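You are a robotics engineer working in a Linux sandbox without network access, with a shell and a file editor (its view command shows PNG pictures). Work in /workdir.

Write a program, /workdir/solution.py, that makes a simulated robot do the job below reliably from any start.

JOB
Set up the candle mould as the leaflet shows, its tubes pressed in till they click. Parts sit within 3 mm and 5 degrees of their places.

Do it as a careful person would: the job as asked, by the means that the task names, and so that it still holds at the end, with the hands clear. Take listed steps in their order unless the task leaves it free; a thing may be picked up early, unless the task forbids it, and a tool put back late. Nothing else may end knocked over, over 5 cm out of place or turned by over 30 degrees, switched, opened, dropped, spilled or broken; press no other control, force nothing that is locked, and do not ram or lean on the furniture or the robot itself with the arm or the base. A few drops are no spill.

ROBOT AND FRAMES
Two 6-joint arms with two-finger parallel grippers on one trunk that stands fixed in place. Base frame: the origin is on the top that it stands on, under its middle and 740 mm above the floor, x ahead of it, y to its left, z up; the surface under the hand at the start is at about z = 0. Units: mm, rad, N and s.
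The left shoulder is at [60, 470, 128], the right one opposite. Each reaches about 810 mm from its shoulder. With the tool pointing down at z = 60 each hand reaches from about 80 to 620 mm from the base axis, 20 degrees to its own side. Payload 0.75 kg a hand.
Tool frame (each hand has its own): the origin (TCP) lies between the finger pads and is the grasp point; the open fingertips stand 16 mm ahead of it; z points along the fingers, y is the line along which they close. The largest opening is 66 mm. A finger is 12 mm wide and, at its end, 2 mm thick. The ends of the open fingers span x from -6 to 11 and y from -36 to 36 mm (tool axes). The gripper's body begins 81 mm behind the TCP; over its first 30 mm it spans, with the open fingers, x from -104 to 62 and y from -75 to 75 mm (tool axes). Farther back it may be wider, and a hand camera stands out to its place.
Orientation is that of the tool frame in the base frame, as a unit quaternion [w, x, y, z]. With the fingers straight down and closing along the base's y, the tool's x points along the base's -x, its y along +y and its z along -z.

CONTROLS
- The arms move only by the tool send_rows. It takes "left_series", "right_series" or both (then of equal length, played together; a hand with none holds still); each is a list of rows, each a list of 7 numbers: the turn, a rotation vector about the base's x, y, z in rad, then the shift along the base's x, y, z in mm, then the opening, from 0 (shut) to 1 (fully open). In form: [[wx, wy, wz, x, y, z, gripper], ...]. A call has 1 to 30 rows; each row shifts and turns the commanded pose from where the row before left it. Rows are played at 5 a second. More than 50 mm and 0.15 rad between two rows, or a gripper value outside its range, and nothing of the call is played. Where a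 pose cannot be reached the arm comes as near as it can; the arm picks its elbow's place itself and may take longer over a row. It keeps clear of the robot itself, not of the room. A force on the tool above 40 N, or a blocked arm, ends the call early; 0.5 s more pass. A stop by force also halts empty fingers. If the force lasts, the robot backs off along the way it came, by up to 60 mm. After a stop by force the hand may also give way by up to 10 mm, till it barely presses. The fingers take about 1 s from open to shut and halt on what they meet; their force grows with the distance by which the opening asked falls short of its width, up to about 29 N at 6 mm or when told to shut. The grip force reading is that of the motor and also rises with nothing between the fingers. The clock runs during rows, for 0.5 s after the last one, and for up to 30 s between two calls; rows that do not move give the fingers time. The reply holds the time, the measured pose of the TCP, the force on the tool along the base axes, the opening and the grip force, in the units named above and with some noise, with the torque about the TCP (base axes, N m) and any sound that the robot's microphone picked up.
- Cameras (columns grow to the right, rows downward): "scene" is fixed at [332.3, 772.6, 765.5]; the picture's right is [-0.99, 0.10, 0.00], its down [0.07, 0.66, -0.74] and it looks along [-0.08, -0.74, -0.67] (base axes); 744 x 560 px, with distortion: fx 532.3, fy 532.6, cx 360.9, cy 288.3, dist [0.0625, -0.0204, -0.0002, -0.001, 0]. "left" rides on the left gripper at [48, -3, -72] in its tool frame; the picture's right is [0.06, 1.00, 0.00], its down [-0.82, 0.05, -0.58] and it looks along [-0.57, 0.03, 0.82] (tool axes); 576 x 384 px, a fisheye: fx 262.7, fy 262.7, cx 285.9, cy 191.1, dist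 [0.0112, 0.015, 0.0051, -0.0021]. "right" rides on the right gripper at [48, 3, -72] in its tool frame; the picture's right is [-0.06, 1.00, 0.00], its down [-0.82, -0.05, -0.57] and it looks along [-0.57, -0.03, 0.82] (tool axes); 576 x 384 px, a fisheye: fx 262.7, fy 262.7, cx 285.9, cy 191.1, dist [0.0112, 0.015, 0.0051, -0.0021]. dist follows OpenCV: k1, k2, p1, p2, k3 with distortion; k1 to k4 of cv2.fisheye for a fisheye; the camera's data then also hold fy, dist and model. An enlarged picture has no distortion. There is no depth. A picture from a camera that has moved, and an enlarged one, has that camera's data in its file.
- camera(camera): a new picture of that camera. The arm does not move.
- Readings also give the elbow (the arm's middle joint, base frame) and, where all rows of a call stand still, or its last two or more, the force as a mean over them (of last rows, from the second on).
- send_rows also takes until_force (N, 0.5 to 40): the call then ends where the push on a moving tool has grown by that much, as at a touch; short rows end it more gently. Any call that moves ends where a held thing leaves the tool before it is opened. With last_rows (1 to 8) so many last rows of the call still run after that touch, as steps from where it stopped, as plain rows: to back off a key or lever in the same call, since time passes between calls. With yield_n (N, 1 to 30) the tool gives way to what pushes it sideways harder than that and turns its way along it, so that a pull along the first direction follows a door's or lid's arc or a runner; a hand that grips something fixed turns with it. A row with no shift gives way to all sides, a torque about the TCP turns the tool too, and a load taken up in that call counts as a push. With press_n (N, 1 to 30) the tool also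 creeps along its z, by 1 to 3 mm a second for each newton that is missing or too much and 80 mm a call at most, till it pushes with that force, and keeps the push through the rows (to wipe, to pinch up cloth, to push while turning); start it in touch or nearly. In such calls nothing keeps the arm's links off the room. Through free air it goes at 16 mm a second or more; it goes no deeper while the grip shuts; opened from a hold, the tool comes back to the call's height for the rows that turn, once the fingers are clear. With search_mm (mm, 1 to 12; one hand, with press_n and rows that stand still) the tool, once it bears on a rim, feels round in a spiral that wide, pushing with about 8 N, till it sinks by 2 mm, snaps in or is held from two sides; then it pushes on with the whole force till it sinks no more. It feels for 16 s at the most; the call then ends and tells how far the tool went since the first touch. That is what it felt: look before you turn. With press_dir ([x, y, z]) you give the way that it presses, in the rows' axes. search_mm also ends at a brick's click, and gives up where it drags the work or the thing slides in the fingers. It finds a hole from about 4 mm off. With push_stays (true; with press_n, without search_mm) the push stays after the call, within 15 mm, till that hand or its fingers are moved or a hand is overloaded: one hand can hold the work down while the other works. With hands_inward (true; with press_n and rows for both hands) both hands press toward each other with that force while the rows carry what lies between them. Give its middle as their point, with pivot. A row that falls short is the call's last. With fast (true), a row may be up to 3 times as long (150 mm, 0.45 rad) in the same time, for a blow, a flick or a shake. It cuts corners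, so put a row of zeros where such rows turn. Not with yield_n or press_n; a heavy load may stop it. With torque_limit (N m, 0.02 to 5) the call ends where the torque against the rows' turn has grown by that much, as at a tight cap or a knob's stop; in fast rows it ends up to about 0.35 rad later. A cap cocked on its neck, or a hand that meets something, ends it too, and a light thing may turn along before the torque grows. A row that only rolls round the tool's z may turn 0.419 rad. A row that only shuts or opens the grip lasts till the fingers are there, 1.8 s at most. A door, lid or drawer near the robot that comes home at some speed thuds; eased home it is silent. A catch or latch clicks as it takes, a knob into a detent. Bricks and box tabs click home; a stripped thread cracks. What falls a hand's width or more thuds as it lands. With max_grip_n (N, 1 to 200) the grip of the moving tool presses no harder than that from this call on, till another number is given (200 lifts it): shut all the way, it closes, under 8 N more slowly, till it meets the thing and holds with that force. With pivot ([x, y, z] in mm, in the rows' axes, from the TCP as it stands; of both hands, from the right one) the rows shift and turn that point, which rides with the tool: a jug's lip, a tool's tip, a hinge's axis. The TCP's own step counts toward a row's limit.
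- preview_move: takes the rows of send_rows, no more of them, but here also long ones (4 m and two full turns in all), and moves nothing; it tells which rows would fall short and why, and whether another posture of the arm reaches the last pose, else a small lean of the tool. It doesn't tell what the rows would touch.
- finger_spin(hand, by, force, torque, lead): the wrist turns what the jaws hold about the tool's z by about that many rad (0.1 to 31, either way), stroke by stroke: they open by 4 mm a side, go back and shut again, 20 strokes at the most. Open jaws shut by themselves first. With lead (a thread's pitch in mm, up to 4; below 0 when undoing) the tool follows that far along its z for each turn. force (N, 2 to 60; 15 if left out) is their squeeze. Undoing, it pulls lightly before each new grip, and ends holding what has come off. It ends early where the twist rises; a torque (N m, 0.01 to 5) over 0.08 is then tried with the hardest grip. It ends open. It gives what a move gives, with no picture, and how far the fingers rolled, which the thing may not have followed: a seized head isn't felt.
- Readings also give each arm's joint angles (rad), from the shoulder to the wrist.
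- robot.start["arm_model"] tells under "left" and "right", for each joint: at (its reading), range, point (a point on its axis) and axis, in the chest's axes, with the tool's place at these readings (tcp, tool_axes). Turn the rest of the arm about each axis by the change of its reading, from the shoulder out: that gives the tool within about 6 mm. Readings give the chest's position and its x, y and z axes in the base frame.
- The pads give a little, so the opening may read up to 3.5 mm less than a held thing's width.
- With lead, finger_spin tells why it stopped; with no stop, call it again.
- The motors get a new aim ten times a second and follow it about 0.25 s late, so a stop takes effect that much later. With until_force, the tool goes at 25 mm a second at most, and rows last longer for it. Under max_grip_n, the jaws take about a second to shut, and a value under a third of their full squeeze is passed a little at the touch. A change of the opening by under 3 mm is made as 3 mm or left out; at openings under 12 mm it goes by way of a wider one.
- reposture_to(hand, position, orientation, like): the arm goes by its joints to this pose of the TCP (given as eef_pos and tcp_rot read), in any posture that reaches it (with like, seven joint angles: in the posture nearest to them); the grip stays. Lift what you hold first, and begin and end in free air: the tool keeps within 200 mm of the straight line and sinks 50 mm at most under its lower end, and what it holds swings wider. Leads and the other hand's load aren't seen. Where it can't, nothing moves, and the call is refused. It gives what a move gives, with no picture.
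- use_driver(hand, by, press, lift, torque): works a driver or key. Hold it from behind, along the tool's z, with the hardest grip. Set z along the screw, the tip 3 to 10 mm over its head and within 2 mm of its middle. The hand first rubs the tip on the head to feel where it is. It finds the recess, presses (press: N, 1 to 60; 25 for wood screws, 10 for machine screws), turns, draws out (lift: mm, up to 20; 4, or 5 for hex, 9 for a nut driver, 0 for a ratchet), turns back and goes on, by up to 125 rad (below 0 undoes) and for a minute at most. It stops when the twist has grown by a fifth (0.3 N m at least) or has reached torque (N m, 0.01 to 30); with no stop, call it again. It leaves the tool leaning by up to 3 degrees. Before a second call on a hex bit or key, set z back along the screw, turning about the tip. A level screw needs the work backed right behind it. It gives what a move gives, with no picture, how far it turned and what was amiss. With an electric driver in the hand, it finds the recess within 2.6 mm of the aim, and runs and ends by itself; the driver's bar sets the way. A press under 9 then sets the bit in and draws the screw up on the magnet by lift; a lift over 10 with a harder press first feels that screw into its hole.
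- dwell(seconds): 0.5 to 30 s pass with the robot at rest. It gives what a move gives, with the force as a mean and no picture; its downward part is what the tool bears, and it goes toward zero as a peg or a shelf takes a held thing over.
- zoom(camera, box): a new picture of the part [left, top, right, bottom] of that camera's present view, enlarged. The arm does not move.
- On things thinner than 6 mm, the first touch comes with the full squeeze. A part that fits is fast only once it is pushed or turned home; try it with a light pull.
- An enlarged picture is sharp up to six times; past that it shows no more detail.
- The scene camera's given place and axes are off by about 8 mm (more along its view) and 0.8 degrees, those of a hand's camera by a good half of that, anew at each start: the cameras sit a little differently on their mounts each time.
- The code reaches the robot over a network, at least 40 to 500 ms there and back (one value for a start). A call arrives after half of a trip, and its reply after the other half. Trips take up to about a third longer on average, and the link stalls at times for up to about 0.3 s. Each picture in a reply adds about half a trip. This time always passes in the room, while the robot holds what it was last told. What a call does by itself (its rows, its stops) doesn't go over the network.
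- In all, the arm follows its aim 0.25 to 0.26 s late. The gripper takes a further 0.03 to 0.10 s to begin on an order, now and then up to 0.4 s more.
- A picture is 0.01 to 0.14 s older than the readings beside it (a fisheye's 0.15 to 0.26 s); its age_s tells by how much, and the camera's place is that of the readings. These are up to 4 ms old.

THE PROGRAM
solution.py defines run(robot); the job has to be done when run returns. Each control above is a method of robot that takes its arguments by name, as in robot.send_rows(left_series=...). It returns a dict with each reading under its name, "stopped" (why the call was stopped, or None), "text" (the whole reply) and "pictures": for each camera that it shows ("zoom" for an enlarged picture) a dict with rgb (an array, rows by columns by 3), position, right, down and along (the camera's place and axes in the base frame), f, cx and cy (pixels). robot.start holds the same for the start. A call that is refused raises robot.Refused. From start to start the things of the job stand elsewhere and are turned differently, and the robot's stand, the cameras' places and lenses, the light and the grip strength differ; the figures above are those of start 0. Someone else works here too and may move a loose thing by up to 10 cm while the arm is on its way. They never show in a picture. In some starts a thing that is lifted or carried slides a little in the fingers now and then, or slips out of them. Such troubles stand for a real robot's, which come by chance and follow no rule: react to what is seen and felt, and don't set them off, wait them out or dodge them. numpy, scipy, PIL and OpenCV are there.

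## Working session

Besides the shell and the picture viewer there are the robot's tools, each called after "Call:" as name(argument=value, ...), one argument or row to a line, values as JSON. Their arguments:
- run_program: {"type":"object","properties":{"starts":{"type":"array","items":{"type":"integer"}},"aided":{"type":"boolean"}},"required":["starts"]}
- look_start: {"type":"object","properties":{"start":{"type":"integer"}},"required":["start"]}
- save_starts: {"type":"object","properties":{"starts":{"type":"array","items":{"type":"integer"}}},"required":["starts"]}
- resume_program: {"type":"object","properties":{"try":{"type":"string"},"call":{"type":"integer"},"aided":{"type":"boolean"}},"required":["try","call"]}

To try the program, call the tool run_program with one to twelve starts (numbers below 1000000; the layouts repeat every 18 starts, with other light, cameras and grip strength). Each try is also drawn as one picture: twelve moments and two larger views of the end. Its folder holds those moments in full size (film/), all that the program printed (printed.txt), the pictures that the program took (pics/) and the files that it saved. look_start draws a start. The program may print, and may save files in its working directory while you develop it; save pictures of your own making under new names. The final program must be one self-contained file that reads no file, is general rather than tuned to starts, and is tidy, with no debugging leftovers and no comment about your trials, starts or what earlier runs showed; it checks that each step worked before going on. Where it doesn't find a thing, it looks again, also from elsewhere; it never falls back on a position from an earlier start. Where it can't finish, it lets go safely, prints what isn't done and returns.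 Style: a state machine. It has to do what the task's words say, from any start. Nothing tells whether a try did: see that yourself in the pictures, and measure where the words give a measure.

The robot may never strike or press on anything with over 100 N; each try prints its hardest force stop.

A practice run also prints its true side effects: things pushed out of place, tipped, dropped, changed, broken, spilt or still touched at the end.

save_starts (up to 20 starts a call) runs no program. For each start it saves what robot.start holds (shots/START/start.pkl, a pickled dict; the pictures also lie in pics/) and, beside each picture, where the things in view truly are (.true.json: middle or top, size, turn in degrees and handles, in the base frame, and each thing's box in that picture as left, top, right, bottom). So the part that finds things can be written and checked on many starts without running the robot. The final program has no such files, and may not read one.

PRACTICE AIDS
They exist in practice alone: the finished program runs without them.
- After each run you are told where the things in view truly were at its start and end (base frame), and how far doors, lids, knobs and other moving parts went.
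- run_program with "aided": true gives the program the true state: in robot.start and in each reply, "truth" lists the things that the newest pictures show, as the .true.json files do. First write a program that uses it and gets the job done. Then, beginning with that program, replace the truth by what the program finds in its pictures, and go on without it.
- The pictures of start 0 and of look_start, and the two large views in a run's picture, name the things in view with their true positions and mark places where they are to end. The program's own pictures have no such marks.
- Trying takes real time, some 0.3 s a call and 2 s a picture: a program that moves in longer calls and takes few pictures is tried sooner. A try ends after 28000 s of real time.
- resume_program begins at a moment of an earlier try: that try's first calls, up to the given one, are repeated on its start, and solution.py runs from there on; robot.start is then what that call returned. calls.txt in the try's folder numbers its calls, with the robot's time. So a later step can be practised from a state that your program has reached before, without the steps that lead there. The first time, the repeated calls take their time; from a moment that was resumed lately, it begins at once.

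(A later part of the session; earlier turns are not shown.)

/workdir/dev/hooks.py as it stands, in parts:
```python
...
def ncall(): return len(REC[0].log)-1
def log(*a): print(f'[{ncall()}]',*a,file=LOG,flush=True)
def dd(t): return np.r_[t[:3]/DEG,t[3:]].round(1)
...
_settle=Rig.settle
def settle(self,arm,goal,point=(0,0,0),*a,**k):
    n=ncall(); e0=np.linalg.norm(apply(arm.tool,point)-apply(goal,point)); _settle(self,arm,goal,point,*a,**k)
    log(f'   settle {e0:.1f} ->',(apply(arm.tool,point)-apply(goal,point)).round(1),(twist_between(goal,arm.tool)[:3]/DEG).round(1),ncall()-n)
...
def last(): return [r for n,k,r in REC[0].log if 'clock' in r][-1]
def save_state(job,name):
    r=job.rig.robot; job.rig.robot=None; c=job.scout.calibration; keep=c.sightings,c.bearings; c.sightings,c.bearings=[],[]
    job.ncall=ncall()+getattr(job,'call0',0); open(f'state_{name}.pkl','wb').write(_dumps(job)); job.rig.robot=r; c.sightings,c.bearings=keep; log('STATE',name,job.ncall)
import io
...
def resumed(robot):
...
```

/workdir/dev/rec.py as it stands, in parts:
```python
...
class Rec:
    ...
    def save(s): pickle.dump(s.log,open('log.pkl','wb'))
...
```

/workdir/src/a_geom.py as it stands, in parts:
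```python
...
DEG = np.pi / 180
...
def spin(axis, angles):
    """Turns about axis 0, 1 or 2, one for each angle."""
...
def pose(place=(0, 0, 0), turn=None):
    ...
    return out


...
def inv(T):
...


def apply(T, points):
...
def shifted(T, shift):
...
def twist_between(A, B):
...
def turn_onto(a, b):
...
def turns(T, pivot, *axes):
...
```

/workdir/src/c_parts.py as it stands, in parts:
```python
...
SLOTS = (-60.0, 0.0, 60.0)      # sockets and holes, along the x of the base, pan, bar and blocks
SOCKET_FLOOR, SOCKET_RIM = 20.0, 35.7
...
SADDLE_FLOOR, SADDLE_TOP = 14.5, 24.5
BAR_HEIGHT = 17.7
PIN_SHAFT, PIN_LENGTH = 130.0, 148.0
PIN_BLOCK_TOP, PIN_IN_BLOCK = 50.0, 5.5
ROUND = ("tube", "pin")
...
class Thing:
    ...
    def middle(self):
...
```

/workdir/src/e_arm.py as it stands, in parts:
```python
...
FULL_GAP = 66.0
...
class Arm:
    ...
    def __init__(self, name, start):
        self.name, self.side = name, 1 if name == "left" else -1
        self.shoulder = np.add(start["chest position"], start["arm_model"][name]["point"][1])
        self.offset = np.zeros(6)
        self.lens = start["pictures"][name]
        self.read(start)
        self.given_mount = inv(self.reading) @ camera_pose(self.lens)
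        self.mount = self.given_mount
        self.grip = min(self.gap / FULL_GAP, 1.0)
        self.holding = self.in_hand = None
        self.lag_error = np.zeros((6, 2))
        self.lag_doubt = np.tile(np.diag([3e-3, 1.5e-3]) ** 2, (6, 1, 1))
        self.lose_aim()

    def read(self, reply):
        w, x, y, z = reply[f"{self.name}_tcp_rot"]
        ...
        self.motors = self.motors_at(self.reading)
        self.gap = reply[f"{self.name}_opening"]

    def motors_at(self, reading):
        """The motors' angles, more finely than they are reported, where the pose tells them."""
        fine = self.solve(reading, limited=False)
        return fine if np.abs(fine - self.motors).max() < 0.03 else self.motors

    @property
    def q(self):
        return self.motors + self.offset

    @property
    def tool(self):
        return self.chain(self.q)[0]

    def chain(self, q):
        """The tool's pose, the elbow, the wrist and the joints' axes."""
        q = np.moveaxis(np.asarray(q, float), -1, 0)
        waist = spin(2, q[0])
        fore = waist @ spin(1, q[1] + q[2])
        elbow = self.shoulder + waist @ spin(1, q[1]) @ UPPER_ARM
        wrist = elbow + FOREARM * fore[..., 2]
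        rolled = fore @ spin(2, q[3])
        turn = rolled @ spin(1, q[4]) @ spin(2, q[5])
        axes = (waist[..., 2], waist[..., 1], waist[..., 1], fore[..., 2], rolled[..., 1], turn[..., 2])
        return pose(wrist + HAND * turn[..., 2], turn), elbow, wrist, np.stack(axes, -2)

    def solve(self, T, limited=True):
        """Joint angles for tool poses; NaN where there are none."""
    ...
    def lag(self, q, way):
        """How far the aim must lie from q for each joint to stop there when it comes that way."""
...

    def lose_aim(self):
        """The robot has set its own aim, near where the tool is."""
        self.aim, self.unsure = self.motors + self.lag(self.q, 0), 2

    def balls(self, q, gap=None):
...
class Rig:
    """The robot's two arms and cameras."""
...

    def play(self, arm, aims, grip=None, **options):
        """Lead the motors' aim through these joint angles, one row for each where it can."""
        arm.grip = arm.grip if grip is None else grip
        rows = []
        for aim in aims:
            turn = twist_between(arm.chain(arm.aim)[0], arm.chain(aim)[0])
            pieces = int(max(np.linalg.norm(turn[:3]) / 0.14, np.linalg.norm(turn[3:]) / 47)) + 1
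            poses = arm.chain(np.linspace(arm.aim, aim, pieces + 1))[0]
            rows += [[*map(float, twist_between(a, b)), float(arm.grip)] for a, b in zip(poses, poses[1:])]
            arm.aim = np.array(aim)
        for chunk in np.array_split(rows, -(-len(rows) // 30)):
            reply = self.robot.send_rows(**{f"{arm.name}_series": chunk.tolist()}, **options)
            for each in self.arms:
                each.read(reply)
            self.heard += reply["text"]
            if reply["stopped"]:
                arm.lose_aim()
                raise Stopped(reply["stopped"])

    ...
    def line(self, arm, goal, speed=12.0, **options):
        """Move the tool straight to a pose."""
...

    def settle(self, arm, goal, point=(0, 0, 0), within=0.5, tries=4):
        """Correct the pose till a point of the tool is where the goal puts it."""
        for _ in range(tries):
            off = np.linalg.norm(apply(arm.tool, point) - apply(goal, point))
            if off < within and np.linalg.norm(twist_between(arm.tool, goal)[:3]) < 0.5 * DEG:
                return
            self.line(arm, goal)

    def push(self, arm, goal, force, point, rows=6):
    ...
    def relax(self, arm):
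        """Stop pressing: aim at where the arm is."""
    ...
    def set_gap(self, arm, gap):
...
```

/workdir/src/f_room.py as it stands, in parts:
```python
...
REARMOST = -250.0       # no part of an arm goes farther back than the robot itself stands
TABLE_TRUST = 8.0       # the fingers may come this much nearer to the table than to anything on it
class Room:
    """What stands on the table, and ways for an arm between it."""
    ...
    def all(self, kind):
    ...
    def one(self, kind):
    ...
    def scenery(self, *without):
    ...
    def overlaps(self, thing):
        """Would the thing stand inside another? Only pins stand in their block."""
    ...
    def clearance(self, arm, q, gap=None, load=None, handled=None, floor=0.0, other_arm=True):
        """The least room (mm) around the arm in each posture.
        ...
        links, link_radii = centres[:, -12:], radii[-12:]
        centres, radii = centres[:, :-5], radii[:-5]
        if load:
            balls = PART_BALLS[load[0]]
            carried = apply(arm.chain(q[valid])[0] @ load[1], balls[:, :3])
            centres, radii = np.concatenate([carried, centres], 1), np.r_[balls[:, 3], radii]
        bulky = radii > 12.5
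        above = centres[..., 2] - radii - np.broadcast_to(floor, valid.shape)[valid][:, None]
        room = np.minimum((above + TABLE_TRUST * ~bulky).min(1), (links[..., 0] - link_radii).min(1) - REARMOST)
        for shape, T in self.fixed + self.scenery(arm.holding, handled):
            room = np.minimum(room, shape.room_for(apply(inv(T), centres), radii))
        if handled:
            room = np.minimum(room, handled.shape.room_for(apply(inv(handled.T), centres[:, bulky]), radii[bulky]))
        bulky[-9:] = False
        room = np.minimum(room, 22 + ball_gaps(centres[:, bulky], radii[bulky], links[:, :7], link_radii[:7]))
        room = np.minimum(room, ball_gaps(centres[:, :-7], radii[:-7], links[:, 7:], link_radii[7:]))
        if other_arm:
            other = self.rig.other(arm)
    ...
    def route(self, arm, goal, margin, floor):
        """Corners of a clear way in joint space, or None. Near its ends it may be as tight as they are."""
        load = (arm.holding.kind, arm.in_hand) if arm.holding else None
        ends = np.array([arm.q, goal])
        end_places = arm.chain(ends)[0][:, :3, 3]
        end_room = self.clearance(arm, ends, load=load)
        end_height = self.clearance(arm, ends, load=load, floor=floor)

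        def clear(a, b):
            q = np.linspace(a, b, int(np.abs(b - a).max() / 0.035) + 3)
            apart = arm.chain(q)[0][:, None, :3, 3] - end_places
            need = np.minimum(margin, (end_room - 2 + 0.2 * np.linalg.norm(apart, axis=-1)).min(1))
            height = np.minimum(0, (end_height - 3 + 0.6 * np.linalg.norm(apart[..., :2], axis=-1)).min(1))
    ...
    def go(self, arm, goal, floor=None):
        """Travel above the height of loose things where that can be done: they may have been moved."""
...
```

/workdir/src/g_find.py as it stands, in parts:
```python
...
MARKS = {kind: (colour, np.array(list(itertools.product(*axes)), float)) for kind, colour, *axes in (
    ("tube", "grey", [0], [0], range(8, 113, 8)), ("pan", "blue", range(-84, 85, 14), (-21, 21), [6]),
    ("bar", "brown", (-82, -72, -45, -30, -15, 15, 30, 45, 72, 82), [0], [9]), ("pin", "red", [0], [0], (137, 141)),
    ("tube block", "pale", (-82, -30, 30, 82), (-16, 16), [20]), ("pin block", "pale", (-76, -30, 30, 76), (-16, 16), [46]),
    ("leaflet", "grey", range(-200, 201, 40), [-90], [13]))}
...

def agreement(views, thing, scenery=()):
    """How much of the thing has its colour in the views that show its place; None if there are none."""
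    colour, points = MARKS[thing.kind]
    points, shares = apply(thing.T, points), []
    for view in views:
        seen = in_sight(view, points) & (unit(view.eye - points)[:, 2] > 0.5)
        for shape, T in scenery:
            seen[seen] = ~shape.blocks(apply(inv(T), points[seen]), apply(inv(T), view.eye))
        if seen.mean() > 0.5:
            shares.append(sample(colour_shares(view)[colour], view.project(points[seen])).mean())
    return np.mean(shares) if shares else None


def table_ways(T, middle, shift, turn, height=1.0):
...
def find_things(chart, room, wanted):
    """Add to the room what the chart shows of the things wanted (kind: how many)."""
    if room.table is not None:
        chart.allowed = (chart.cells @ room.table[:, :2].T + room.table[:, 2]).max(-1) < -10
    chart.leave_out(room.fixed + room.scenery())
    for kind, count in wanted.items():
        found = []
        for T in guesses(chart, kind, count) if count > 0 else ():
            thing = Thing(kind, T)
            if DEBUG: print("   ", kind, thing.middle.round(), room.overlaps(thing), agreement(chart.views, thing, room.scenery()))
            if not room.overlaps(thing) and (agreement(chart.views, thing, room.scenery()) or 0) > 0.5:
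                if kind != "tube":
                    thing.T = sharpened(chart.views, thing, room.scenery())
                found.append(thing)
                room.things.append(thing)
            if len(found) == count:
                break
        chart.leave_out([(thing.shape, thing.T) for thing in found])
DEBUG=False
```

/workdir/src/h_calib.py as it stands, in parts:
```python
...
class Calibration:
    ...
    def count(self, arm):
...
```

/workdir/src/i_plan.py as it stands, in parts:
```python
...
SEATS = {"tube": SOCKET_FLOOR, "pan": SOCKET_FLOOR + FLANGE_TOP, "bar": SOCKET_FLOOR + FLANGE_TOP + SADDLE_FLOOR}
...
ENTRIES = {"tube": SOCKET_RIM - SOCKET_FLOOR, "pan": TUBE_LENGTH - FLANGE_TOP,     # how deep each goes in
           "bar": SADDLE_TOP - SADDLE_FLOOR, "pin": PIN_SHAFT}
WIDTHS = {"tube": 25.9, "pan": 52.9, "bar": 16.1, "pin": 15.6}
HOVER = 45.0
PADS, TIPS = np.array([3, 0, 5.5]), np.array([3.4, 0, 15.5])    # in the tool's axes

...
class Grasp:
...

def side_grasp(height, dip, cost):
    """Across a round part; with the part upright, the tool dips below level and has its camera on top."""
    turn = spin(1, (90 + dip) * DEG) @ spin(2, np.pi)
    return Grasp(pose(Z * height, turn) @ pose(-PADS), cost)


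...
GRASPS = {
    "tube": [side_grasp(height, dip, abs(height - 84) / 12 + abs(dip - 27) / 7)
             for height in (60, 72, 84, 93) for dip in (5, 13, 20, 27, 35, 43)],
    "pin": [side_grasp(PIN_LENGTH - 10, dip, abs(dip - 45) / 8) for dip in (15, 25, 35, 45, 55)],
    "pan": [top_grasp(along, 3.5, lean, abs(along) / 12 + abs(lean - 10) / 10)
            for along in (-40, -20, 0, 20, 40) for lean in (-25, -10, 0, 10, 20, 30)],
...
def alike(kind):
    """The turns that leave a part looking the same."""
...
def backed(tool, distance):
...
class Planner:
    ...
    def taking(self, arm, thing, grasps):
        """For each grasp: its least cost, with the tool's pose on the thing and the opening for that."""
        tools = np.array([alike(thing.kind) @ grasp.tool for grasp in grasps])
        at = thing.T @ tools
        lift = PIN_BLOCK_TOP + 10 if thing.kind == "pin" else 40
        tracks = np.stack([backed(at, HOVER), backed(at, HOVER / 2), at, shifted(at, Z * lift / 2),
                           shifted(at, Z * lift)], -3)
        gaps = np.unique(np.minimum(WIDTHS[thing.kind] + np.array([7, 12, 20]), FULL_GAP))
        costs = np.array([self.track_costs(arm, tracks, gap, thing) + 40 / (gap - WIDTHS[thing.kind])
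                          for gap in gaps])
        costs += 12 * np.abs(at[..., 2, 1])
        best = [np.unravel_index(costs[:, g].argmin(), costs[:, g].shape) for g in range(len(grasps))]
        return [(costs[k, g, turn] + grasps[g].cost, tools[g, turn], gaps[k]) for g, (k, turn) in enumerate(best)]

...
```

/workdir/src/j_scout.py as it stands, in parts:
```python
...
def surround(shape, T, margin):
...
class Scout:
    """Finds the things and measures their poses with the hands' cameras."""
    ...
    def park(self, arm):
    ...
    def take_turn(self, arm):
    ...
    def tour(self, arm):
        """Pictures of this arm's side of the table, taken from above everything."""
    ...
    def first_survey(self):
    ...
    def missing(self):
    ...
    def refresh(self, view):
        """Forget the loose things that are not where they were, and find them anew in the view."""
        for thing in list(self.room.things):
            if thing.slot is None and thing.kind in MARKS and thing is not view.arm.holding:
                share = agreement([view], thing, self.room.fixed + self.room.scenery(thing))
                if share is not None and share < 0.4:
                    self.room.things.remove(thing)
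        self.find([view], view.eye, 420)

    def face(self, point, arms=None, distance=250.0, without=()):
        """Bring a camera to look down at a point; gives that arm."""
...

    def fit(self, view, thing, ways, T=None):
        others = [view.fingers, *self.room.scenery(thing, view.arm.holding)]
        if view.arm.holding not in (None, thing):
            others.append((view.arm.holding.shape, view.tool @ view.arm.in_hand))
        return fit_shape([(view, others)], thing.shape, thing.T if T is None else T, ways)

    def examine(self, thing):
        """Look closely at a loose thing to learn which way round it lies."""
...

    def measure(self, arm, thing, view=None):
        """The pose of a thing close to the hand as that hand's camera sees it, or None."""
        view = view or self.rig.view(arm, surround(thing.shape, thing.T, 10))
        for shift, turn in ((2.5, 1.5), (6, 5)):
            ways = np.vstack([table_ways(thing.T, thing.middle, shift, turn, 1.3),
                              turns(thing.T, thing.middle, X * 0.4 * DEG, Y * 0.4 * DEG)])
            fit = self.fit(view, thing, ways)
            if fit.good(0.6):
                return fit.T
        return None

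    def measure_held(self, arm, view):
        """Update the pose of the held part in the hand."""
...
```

```bash
cd /workdir; python3 - <<'E'
import re
def sub(f,a,b,n=1):
    s=open(f).read(); assert s.count(a)>=1,(f,a); open(f,'w').write(s.replace(a,b) if n==0 else s.replace(a,b,n))
f='src/e_arm.py'
sub(f,'''        self.lose_aim()

    def read''','''        self.guess_aim(self.motors + self.lag(self.q, 0))

    def read''')
sub(f,'''    def lose_aim(self):
        """The robot has set its own aim, near where the tool is."""
        self.aim, self.unsure = self.motors + self.lag(self.q, 0), 2
''','''    def guess_aim(self, aim):
        """The robot has set its own aim; the next two free moves tell where exactly."""
        self.aim, self.unsure = aim.copy(), 2
''')
sub(f,"                arm.lose_aim()\n","                arm.guess_aim(arm.motors)\n")
sub(f,'''    def settle(self, arm, goal, point=(0, 0, 0), within=0.5, tries=4):
        """Correct the pose till a point of the tool is where the goal puts it."""
        for _ in range(tries):
            off = np.linalg.norm(apply(arm.tool, point) - apply(goal, point))
            if off < within and np.linalg.norm(twist_between(arm.tool, goal)[:3]) < 0.5 * DEG:
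                return
            self.line(arm, goal)
''','''    def settle(self, arm, goal, point, within, loose, tries=4):
        """Correct the pose till a point of the tool is where the goal puts it, less strictly along `loose`."""
        for _ in range(tries):
            off = apply(arm.tool, point) - apply(goal, point)
            off -= 0.65 * loose * (off @ loose)
            if np.linalg.norm(off) < within and np.linalg.norm(twist_between(arm.tool, goal)[:3]) < 0.6 * DEG:
                return
            self.line(arm, goal)
''')
f='src/f_room.py'
sub(f,'''        room = np.minimum((above + TABLE_TRUST * ~bulky).min(1), (links[..., 0] - link_radii).min(1) - REARMOST)
''','''        above += np.where(bulky, 0, np.clip(4 * above, 0, TABLE_TRUST))
        room = np.minimum(above.min(1), (links[..., 0] - link_radii).min(1) - REARMOST)
''')
f='src/g_find.py'
sub(f,'''def agreement(views, thing, scenery=()):
    """How much of the thing has its colour in the views that show its place; None if there are none."""
    colour, points = MARKS[thing.kind]
    points, shares = apply(thing.T, points), []
''','''def agreement(views, thing, scenery=(), colour=None):
    """How much of the thing has its own colour, or another, in the views that show its place."""
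    colour, points, shares = colour or MARKS[thing.kind][0], apply(thing.T, MARKS[thing.kind][1]), []
''')
sub(f,"    return np.mean(shares) if shares else None\n","    return np.mean(shares) if shares else 0.0\n")
sub(f,'''            if DEBUG: print("   ", kind, thing.middle.round(), room.overlaps(thing), agreement(chart.views, thing, room.scenery()))
''','')
sub(f,"(agreement(chart.views, thing, room.scenery()) or 0) > 0.5","agreement(chart.views, thing, room.scenery()) > 0.5")
sub(f,"DEBUG=False\n","")
f='src/j_scout.py'
sub(f,'''                share = agreement([view], thing, self.room.fixed + self.room.scenery(thing))
                if share is not None and share < 0.4:
                    self.room.things.remove(thing)
''','''                if agreement([view], thing, self.room.fixed + self.room.scenery(thing), "table") > 0.6:
                    self.room.things.remove(thing)
''')
sub(f,'''        others = [view.fingers, *self.room.scenery(thing, view.arm.holding)]
''','''        parts = self.room.all("tube") + self.room.all("base") if thing.kind == "stand" else [thing]
        others = [view.fingers, *self.room.scenery(*parts, view.arm.holding)]
''')
sub(f,'''        for shift, turn in ((2.5, 1.5), (6, 5)):
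            ways = np.vstack([table_ways(thing.T, thing.middle, shift, turn, 1.3),
                              turns(thing.T, thing.middle, X * 0.4 * DEG, Y * 0.4 * DEG)])
''','''        for shift, turn in ((2.5, 1.5), (6, 5)):
            ways = np.vstack([table_ways(thing.T, thing.middle, shift, turn, 1.3 * play),
                              turns(thing.T, thing.middle, X * 0.4 * play * DEG, Y * 0.4 * play * DEG)])
''')
sub(f,"def measure(self, arm, thing, view=None):","def measure(self, arm, thing, view=None, play=1.0):")
f='src/i_plan.py'
sub(f,'''def side_grasp(height, dip, cost):
    """Across a round part; with the part upright, the tool dips below level and has its camera on top."""
    turn = spin(1, (90 + dip) * DEG) @ spin(2, np.pi)
    return Grasp(pose(Z * height, turn) @ pose(-PADS), cost)
''','''def side_grasp(height, dip, depth, cost):
    """Across a round part; with the part upright, the tool dips below level and has its camera on top."""
    turn = spin(1, (90 + dip) * DEG) @ spin(2, np.pi)
    return Grasp(pose(Z * height, turn) @ pose(Z * depth - TIPS), cost)
''')
sub(f,"side_grasp(height, dip, abs(height","side_grasp(height, dip, 10, abs(height")
sub(f,'''    "pin": [side_grasp(PIN_LENGTH - 10, dip, abs(dip - 45) / 8) for dip in (15, 25, 35, 45, 55)],
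''','''    "pin": [side_grasp(PIN_LENGTH - 9, dip, depth, abs(dip - 40) / 8 + 6.5 - depth)
            for dip in (10, 20, 30, 40, 50) for depth in (6.5, 4)],
''')
E
cat > src/k_hands.py <<'E'


# ------------------------------------------------------------------ handling

CLICKS = ("snap", "click")


class Failed(Exception):
    """A step did not work."""


def squared(T, goal, kind):
    """The goal, turned about its axis so that the part looks the same but has least far to turn."""
    if kind in ROUND:
        return pose(goal[:3, 3], turn_onto(T[:3, 2], goal[:3, 2]) @ T[:3, :3])
    return max(goal @ alike(kind), key=lambda G: G[:3, 0] @ T[:3, 0])


class Hands:
    """Takes parts and sets them in, correcting each move by what the hand's camera sees."""

    def __init__(self, rig, room, scout):
        self.rig, self.room, self.scout = rig, room, scout

    def go_above(self, arm, tool, heights):
        for height, back in itertools.product(heights, (0, 30)):
            q = arm.solve(shifted(backed(tool, back), Z * height))
            if self.room.clearance(arm, q, load=arm.load) > 8:
                return self.room.go(arm, q)
        self.room.go(arm, arm.solve(tool))

    def approach(self, plan):
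        """Come over a loose part and see that it is still there."""
        arm, thing = plan.arm, plan.thing
        self.scout.take_turn(arm)
        self.rig.set_gap(arm, FULL_GAP)
        self.go_above(arm, backed(thing.T @ plan.grasp, HOVER), (130, 90, 50))
        self.scout.refresh(self.rig.view(arm))
        if thing not in self.room.things:
            raise Failed(f"the {thing.kind} has been moved")

    def grasp(self, plan):
        arm, thing, rig = plan.arm, plan.thing, self.rig
        rig.set_gap(arm, plan.gap)
        planned = thing.middle
        for distance in (HOVER, 22):
            rig.line(arm, backed(thing.T @ plan.grasp, distance), 15)
            seen = self.scout.measure(arm, thing, play=3 if thing.kind == "pin" else 1)
            if seen is None:
                raise Failed(f"the {thing.kind} is not under the hand")
            thing.T = seen
            if np.linalg.norm(thing.middle - planned) > 12:
                raise Failed(f"the {thing.kind} has been moved")
        tool = thing.T @ plan.grasp
        rig.settle(arm, backed(tool, 20), TIPS, 0.9, tool[:3, 2])
        rig.line(arm, tool, 7)
        rig.settle(arm, tool, TIPS, 1.0, tool[:3, 0], 2)
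        rig.set_gap(arm, 0)
        if abs(arm.gap - WIDTHS[thing.kind] + 1.5) > 4:
            raise Failed(f"the fingers missed the {thing.kind}")
        arm.holding, arm.in_hand = thing, inv(arm.tool) @ thing.T
        arm.in_hand[1, 3] -= apply(inv(arm.tool), thing.middle)[1]

    def lift(self, arm):
        thing = arm.holding
        self.rig.line(arm, shifted(arm.tool, Z * LIFTS[thing.kind]), 8, free=False)
        if not self.scout.measure_held(arm, self.rig.view(arm, surround(thing.shape, arm.carried, 8))):
            raise Failed(f"the {thing.kind} is not in the hand as it should be")

    def support(self, kind, slot):
        """What the part is to rest on, and its seat in that thing's axes."""
        if kind == "tube":
            return self.room.one("base"), pose((slot, 0, SOCKET_FLOOR))
        if kind == "pan":
            return Thing("stand", self.room.one("base").T), pose(Z * SEATS["pan"])
        if kind == "bar":
            return self.room.one("pan"), pose(Z * SADDLE_FLOOR)
        bar = self.room.one("bar")
        along = slot * np.sign(bar.T[:3, 0] @ self.room.one("base").T[:3, 0])
        return bar, pose((along, 0, BAR_HEIGHT - PIN_SHAFT))

    def view_of(self, arm, shape, T, support):
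        return self.rig.view(arm, np.vstack([surround(shape, T, 5), surround(support.shape, support.T, 0)]))

    def line_up(self, plan):
        """Bring the held part just over its place; gives the pose that it has when it is home."""
        arm, thing, rig = plan.arm, plan.thing, self.rig
        support, seat = self.support(thing.kind, plan.slot)
        goal, depth = plan.goal, ENTRIES[thing.kind]
        for height in (16, 6, 5, 5, 5):
            tool = shifted(goal @ inv(arm.in_hand), Z * (depth + height))
            rig.line(arm, tool, 8)
            if height < 10:
                rig.settle(arm, tool, arm.in_hand[:3, 3], 0.6, Z)
            view = self.view_of(arm, thing.shape, arm.carried, support)
            if not self.scout.measure_held(arm, view):
                raise Failed(f"the {thing.kind} is not in the hand as it should be")
            seen = self.scout.measure(arm, support, view)
            if seen is None:
                raise Failed(f"the place for the {thing.kind} cannot be made out")
            goal = squared(arm.carried, seen @ seat, thing.kind)
            off = twist_between(arm.carried, goal)
            if height < 10 and np.linalg.norm(off[3:5]) < 1.0 and np.linalg.norm(off[:3]) < 1.0 * DEG:
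                break
        return goal

    def lower(self, arm, goal):
        """Lower the part onto its seat; False if it is held up on the way."""
        depth = ENTRIES[arm.holding.kind]
        stages = ((depth - 12, 2.5), (depth - 45, 5), (1, 6)) if depth > 50 else ((-1, 2.0),)
        for height, speed in stages:
            self.rig.line(arm, shifted(goal @ inv(arm.in_hand), Z * height), speed, free=False)
            if arm.carried[2, 3] - goal[2, 3] > height + 4.5:
                return False
        return True

    def press_home(self, arm):
        """Press the held tube down, harder and harder, till it clicks."""
        tool, point = arm.tool, arm.carried[:3, 3]
        for force in (14, 24, 31, 38, 45):
            if not self.rig.has_heard(CLICKS):
                self.rig.push(arm, tool, -Z * force, point)
        self.rig.relax(arm)
        return self.rig.has_heard(CLICKS)

    def let_go(self, arm):
        thing, arm.holding = arm.holding, None
        thing.T = arm.carried
        self.rig.set_gap(arm, min(WIDTHS[thing.kind] + 14, FULL_GAP))
        self.rig.line(arm, backed(arm.tool, HOVER), 10)

    def inspect(self, arm, thing, slot):
        """Does the part sit in its place? Updates its pose."""
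        support, seat = self.support(thing.kind, slot)
        view = self.view_of(arm, thing.shape, thing.T, support)
        below, seen = self.scout.measure(arm, support, view), self.scout.measure(arm, thing, view, 3)
        if below is None or seen is None:
            return False
        thing.T = support.T @ inv(below) @ seen
        off = twist_between(thing.T, squared(thing.T, support.T @ seat, thing.kind))
        return np.linalg.norm(off[3:]) < 2.7 and np.linalg.norm(off[:3]) < 3.5 * DEG
E
cat > src/m_job.py <<'E'


# ------------------------------------------------------------------ the job

ORDER = (("tube", SLOTS), ("pan", (0.0,)), ("bar", (0.0,)), ("pin", SLOTS))


class Job:
    """A state machine: each state is a method that does one step and gives the next state."""
    PATIENCE = 6

    def __init__(self, robot):
        self.rig = Rig(robot)
        self.room = Room(self.rig)
        self.scout, self.planner = Scout(self.rig, self.room), Planner(self.room)
        self.hands = Hands(self.rig, self.room, self.scout)
        self.plan = self.goal = self.last_seen = None
        self.troubles = 0

    def run(self, state):
        while state:
            try:
                state = state()
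            except (Failed, Stopped) as trouble:
                print(f"{state.__name__}: {trouble}")
                self.troubles += 1
                state = self.recover if self.troubles < self.PATIENCE else None

    def due(self):
        """The kind of part whose turn it is, and its empty places."""
        for kind, slots in ORDER:
            empty = [slot for slot in slots if all(thing.slot != slot for thing in self.room.all(kind))]
            if empty:
                return kind, empty
        return None, []

    def survey(self):
        if not self.scout.first_survey():
            raise Failed("the base cannot be found")
        return self.choose

    def choose(self):
        kind, slots = self.due()
        if kind is None:
            return self.finish
        loose = [thing for thing in self.room.all(kind) if thing.slot is None]
        if len(loose) < len(slots):
            return self.search
        for thing in loose:
            if not thing.sure and not (kind == "pin" and thing.upright) and not self.scout.examine(thing):
                self.lose(thing)
                raise Failed(f"the {kind} is not where it was")
        plans = [plan for thing in loose for plan in self.planner.plans(thing, slots)[:1]]
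        if not plans:
            raise Failed(f"no hand can bring the {kind} to its place")
        self.plan = min(plans, key=lambda plan: plan.cost)
        return self.take

    def lose(self, thing):
        self.last_seen = thing.middle * (1, 1, 0)
        if thing in self.room.things:
            self.room.things.remove(thing)

    def search(self):
        kind = self.due()[0]
        for view in self.scout.search_views(self.last_seen):
            self.scout.refresh(view)
            if self.scout.missing()[kind] <= 0:
                return self.choose
        raise Failed(f"a {kind} cannot be found")

    def take(self):
        self.hands.approach(self.plan)
        self.hands.grasp(self.plan)
        self.hands.lift(self.plan.arm)
        return self.carry

    def carry(self):
        arm, depth = self.plan.arm, ENTRIES[self.plan.thing.kind]
        self.hands.go_above(arm, shifted(self.plan.goal @ inv(arm.in_hand), Z * depth), (40, 25))
        return self.set_in

    def set_in(self):
        arm, thing = self.plan.arm, self.plan.thing
        self.goal = self.hands.line_up(self.plan)
        self.rig.heard = ""
        if not self.hands.lower(arm, self.goal):
            raise Failed(f"the {thing.kind} does not go in")
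        return self.press if thing.kind == "tube" else self.release

    def press(self):
        if not self.hands.press_home(self.plan.arm):
            raise Failed("the tube has not clicked")
        return self.release

    def release(self):
        arm, thing = self.plan.arm, self.plan.thing
        self.hands.let_go(arm)
        if not self.hands.inspect(arm, thing, self.plan.slot):
            print(f"the {thing.kind} does not sit in its place")
        thing.slot, self.plan, self.troubles = self.plan.slot, None, 0
        return self.choose

    def recover(self):
        if self.plan:
            arm, thing, self.plan = self.plan.arm, self.plan.thing, None
            if arm.holding and arm.gap > WIDTHS[thing.kind] - 6:
                return None
            if arm.holding:
                thing.T, arm.holding = arm.carried, None
            self.rig.set_gap(arm, min(WIDTHS[thing.kind] + 14, FULL_GAP))
            self.rig.line(arm, backed(arm.tool, 25), 10)
            self.lose(thing)
        return self.choose

    def finish(self):
        for arm in self.rig.arms:
            self.scout.park(arm)
E
python3 - <<'E'
def sub(f,a,b,n=1):
    s=open(f).read(); assert s.count(a)>=1,(f,a); open(f,'w').write(s.replace(a,b) if n==0 else s.replace(a,b,n))
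f='/workdir/src/e_arm.py'
sub(f,'''    def chain(self, q):''','''    @property
    def carried(self):
        """The pose of the part that it holds, or held last."""
        return self.tool @ self.in_hand

    @property
    def load(self):
        return self.holding and (self.holding.kind, self.in_hand)

    def chain(self, q):''')
sub(f,'''            self.heard += reply["text"]
''','''            self.heard += "".join(line for line in reply["text"].splitlines() if "heard" in line)
''')
sub(f,'''    def play(self, arm, aims''','''    def has_heard(self, sounds):
        return any(sound in self.heard for sound in sounds)

    def play(self, arm, aims''')
f='/workdir/src/f_room.py'
sub(f,'''        load = (arm.holding.kind, arm.in_hand) if arm.holding else None
        ends = np.array([arm.q, goal])
''','''        load, ends = arm.load, np.array([arm.q, goal])
''')
f='/workdir/src/i_plan.py'
sub(f,'''        lift = PIN_BLOCK_TOP + 10 if thing.kind == "pin" else 40
''','''        lift = LIFTS[thing.kind]
''')
sub(f,"HOVER = 45.0\n",'''LIFTS = {"tube": 40, "pan": 40, "bar": 40, "pin": PIN_BLOCK_TOP + 10}
HOVER = 45.0
''')
f='/workdir/src/j_scout.py'
sub(f,'''    def fit(self, view, thing''','''    def search_views(self, near):
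        """Pictures of the place where something was lost, then of its surroundings, then of the whole table."""
        for way in (0 * X, X, Y, -X, -Y) if near is not None else ():
            try:
                yield self.rig.view(self.face(near + 150 * way, distance=320))
            except Stopped:
                continue
        for arm in self.rig.arms:
            yield from self.tour(arm)

    def fit(self, view, thing''')
f='/workdir/dev/hooks.py'
sub(f,"def settle(self,arm,goal,point=(0,0,0),*a,**k):","def settle(self,arm,goal,point,*a,**k):")
E
cat >> dev/hooks.py <<'E'
def print(*a,file=None,**k):
    import builtins
    builtins.print(*a,file=file,**k) if file else (builtins.print(*a),log('PRINT',*a))
def _wrap_state(name):
    f=getattr(Job,name)
    def g(self):
        if name in('choose',) and self.room.things: save_state(self,f'{ncall()+getattr(self,"call0",0)}',name)
        p=self.plan
        log('>>',name,f'{last()["clock"]:.0f}s',(p.arm.name,p.thing.kind,p.thing.middle.round(),p.slot,round(p.cost,1),p.gap) if name=='take' else '')
        if name in('set_in','take','release','press'): save_state(self,f'{ncall()+getattr(self,"call0",0)}',name)
        r=f(self)
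        if name in('survey','search'): log([(t.kind,*t.middle[:2].round().astype(int).tolist()) for t in self.room.things if t.slot is None])
        return r
    g.__name__=name; setattr(Job,name,g)
for _n in [n for n,f in vars(Job).items() if callable(f) and f.__code__.co_argcount==1 and n not in('due','__init__')]: _wrap_state(_n)
def _rep(arm,tag,goal=None):
    r=last(); log('  ',tag,dd(twist_between(goal,arm.carried)) if goal is not None else '',r.get(arm.name+'_mean force') or r[arm.name+'_wrist_force'],arm.gap,r[arm.name+'_grip_force'],[l for l in r['text'].split('\n') if 'heard' in l])
_push=Rig.push
def push(self,arm,goal,force,point,*a,**k):
    _push(self,arm,goal,force,point,*a,**k); _rep(arm,f'push {np.linalg.norm(force):.0f}',goal@arm.in_hand if arm.holding else None)
Rig.push=push
_lower=Hands.lower
def lower(self,arm,goal):
    _rep(arm,'lined',goal); r=_lower(self,arm,goal); _rep(arm,f'lowered {r}',goal); return r
Hands.lower=lower
_inspect=Hands.inspect
def inspect(self,arm,thing,slot):
    r=_inspect(self,arm,thing,slot); s,seat=self.support(thing.kind,slot)
    log('   inspect',r,thing.kind,dd(twist_between(squared(thing.T,s.T@seat,thing.kind),thing.T))); return r
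Hands.inspect=inspect
def run(robot):
    R=REC[0]=Rec(robot); t0=time.time(); c0=time.process_time()
    try:
        J=resumed(R) or Job(R)
        J.run(getattr(J,getattr(J,'state_name','survey')))
    except Exception: log(traceback.format_exc())
    finally: R.save(); log('END real',round(time.time()-t0),'cpu',round(time.process_time()-c0),'heard',[(i,l) for i,(n,k,r) in enumerate(R.log) for l in r.get('text','').split('\n') if 'heard' in l])
E
python3 - <<'E'
f='/workdir/dev/hooks.py'; s=open(f).read()
s=s.replace("def save_state(job,name):\n","def save_state(job,name,state):\n    job.state_name=state\n").replace("; log('STATE',name,job.ncall)","")
open(f,'w').write(s)
E
dev/build.sh dev/hooks.py
```

```text
1951 solution.py
```

Call:
run_program(
  starts=[41,56],
)

```text
start 41: the program ran to its end; ended at 261 s after 105 calls; force stops 0; side effects: cm tube3 is still touched; picture: runs/013_start41/film.png
truly, at the start (base frame, mm): pouring pan middle [492.0, -353.0, 13.0], turned 157.0 degrees; wick bar middle [391.0, -218.0, 9.0], turned 167.0 degrees; wick pin middle [359.0, 306.0, 79.0], turned -67.0 degrees; wick pin middle [383.0, 251.0, 79.0], turned -67.0 degrees; wick pin middle [406.0, 196.0, 79.0], turned -67.0 degrees; mould tube middle [325.0, 101.0, 14.0], turned -83.0 degrees; mould tube middle [164.0, -2.0, 14.0], turned -53.0 degrees; mould tube middle [185.0, 186.0, 14.0], turned 163.0 degrees; tube block middle [280.0, 220.0, 11.0], turned -90.0 degrees; pin block middle [381.0, 251.0, 25.0], turned -67.0 degrees; leaflet middle [667.0, -29.0, 133.0], turned -77.0 degrees
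truly, at the end (base frame, mm): pouring pan middle [492.0, -353.0, 13.0], turned 157.0 degrees; wick bar middle [391.0, -218.0, 9.0], turned 167.0 degrees; wick pin middle [359.0, 306.0, 79.0], turned -67.0 degrees; wick pin middle [383.0, 251.0, 79.0], turned -67.0 degrees; wick pin middle [406.0, 196.0, 79.0], turned -67.0 degrees; mould tube middle [325.0, 101.0, 14.0], turned -83.0 degrees; mould tube middle [310.0, -110.0, 80.0], turned 178.0 degrees; mould tube middle [277.0, -8.0, 130.0], turned -80.0 degrees; tube block middle [280.0, 220.0, 11.0], turned -90.0 degrees; pin block middle [381.0, 251.0, 25.0], turned -67.0 degrees; leaflet middle [667.0, -29.0, 133.0], turned -77.0 degrees
set_in: the tube is not in the hand as it should be

start 56: the program ran to its end; ended at 547 s after 278 calls; force stops 0; side effects: cm pin2 is still touched; picture: runs/013_start56/film.png
truly, at the start (base frame, mm): pouring pan middle [194.0, -308.0, 13.0], turned 135.0 degrees; wick bar middle [438.0, -158.0, 9.0], turned -161.0 degrees; wick pin middle [536.0, 261.0, 79.0], turned -99.0 degrees; wick pin middle [526.0, 201.0, 79.0], turned -99.0 degrees; wick pin middle [517.0, 142.0, 79.0], turned -99.0 degrees; mould tube middle [418.0, 178.0, 14.0], turned -110.0 degrees; mould tube middle [281.0, 491.0, 14.0], turned 47.0 degrees; mould tube middle [381.0, 284.0, 14.0], turned 167.0 degrees; tube block middle [280.0, 320.0, 11.0], turned -90.0 degrees; pin block middle [525.0, 202.0, 25.0], turned -99.0 degrees; leaflet middle [700.0, 19.0, 133.0], turned -93.0 degrees
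truly, at the end (base frame, mm): pouring pan middle [309.0, 50.0, 147.0], turned 90.0 degrees; wick bar middle [309.0, 49.0, 158.0], turned -90.0 degrees; wick pin middle [308.0, 109.0, 111.0], turned -83.0 degrees; wick pin middle [308.0, 49.0, 235.0], turned -83.0 degrees; wick pin middle [516.0, 143.0, 79.0], turned -99.0 degrees; mould tube middle [310.0, 50.0, 80.0], turned 1.0 degrees; mould tube middle [310.0, -10.0, 80.0], turned -30.0 degrees; mould tube middle [310.0, 110.0, 80.0], turned 16.0 degrees; pin block middle [524.0, 203.0, 25.0], turned -99.0 degrees; tube block middle [280.0, 320.0, 11.0], turned -90.0 degrees; leaflet middle [700.0, 19.0, 133.0], turned -93.0 degrees
set_in: the pin does not go in
```

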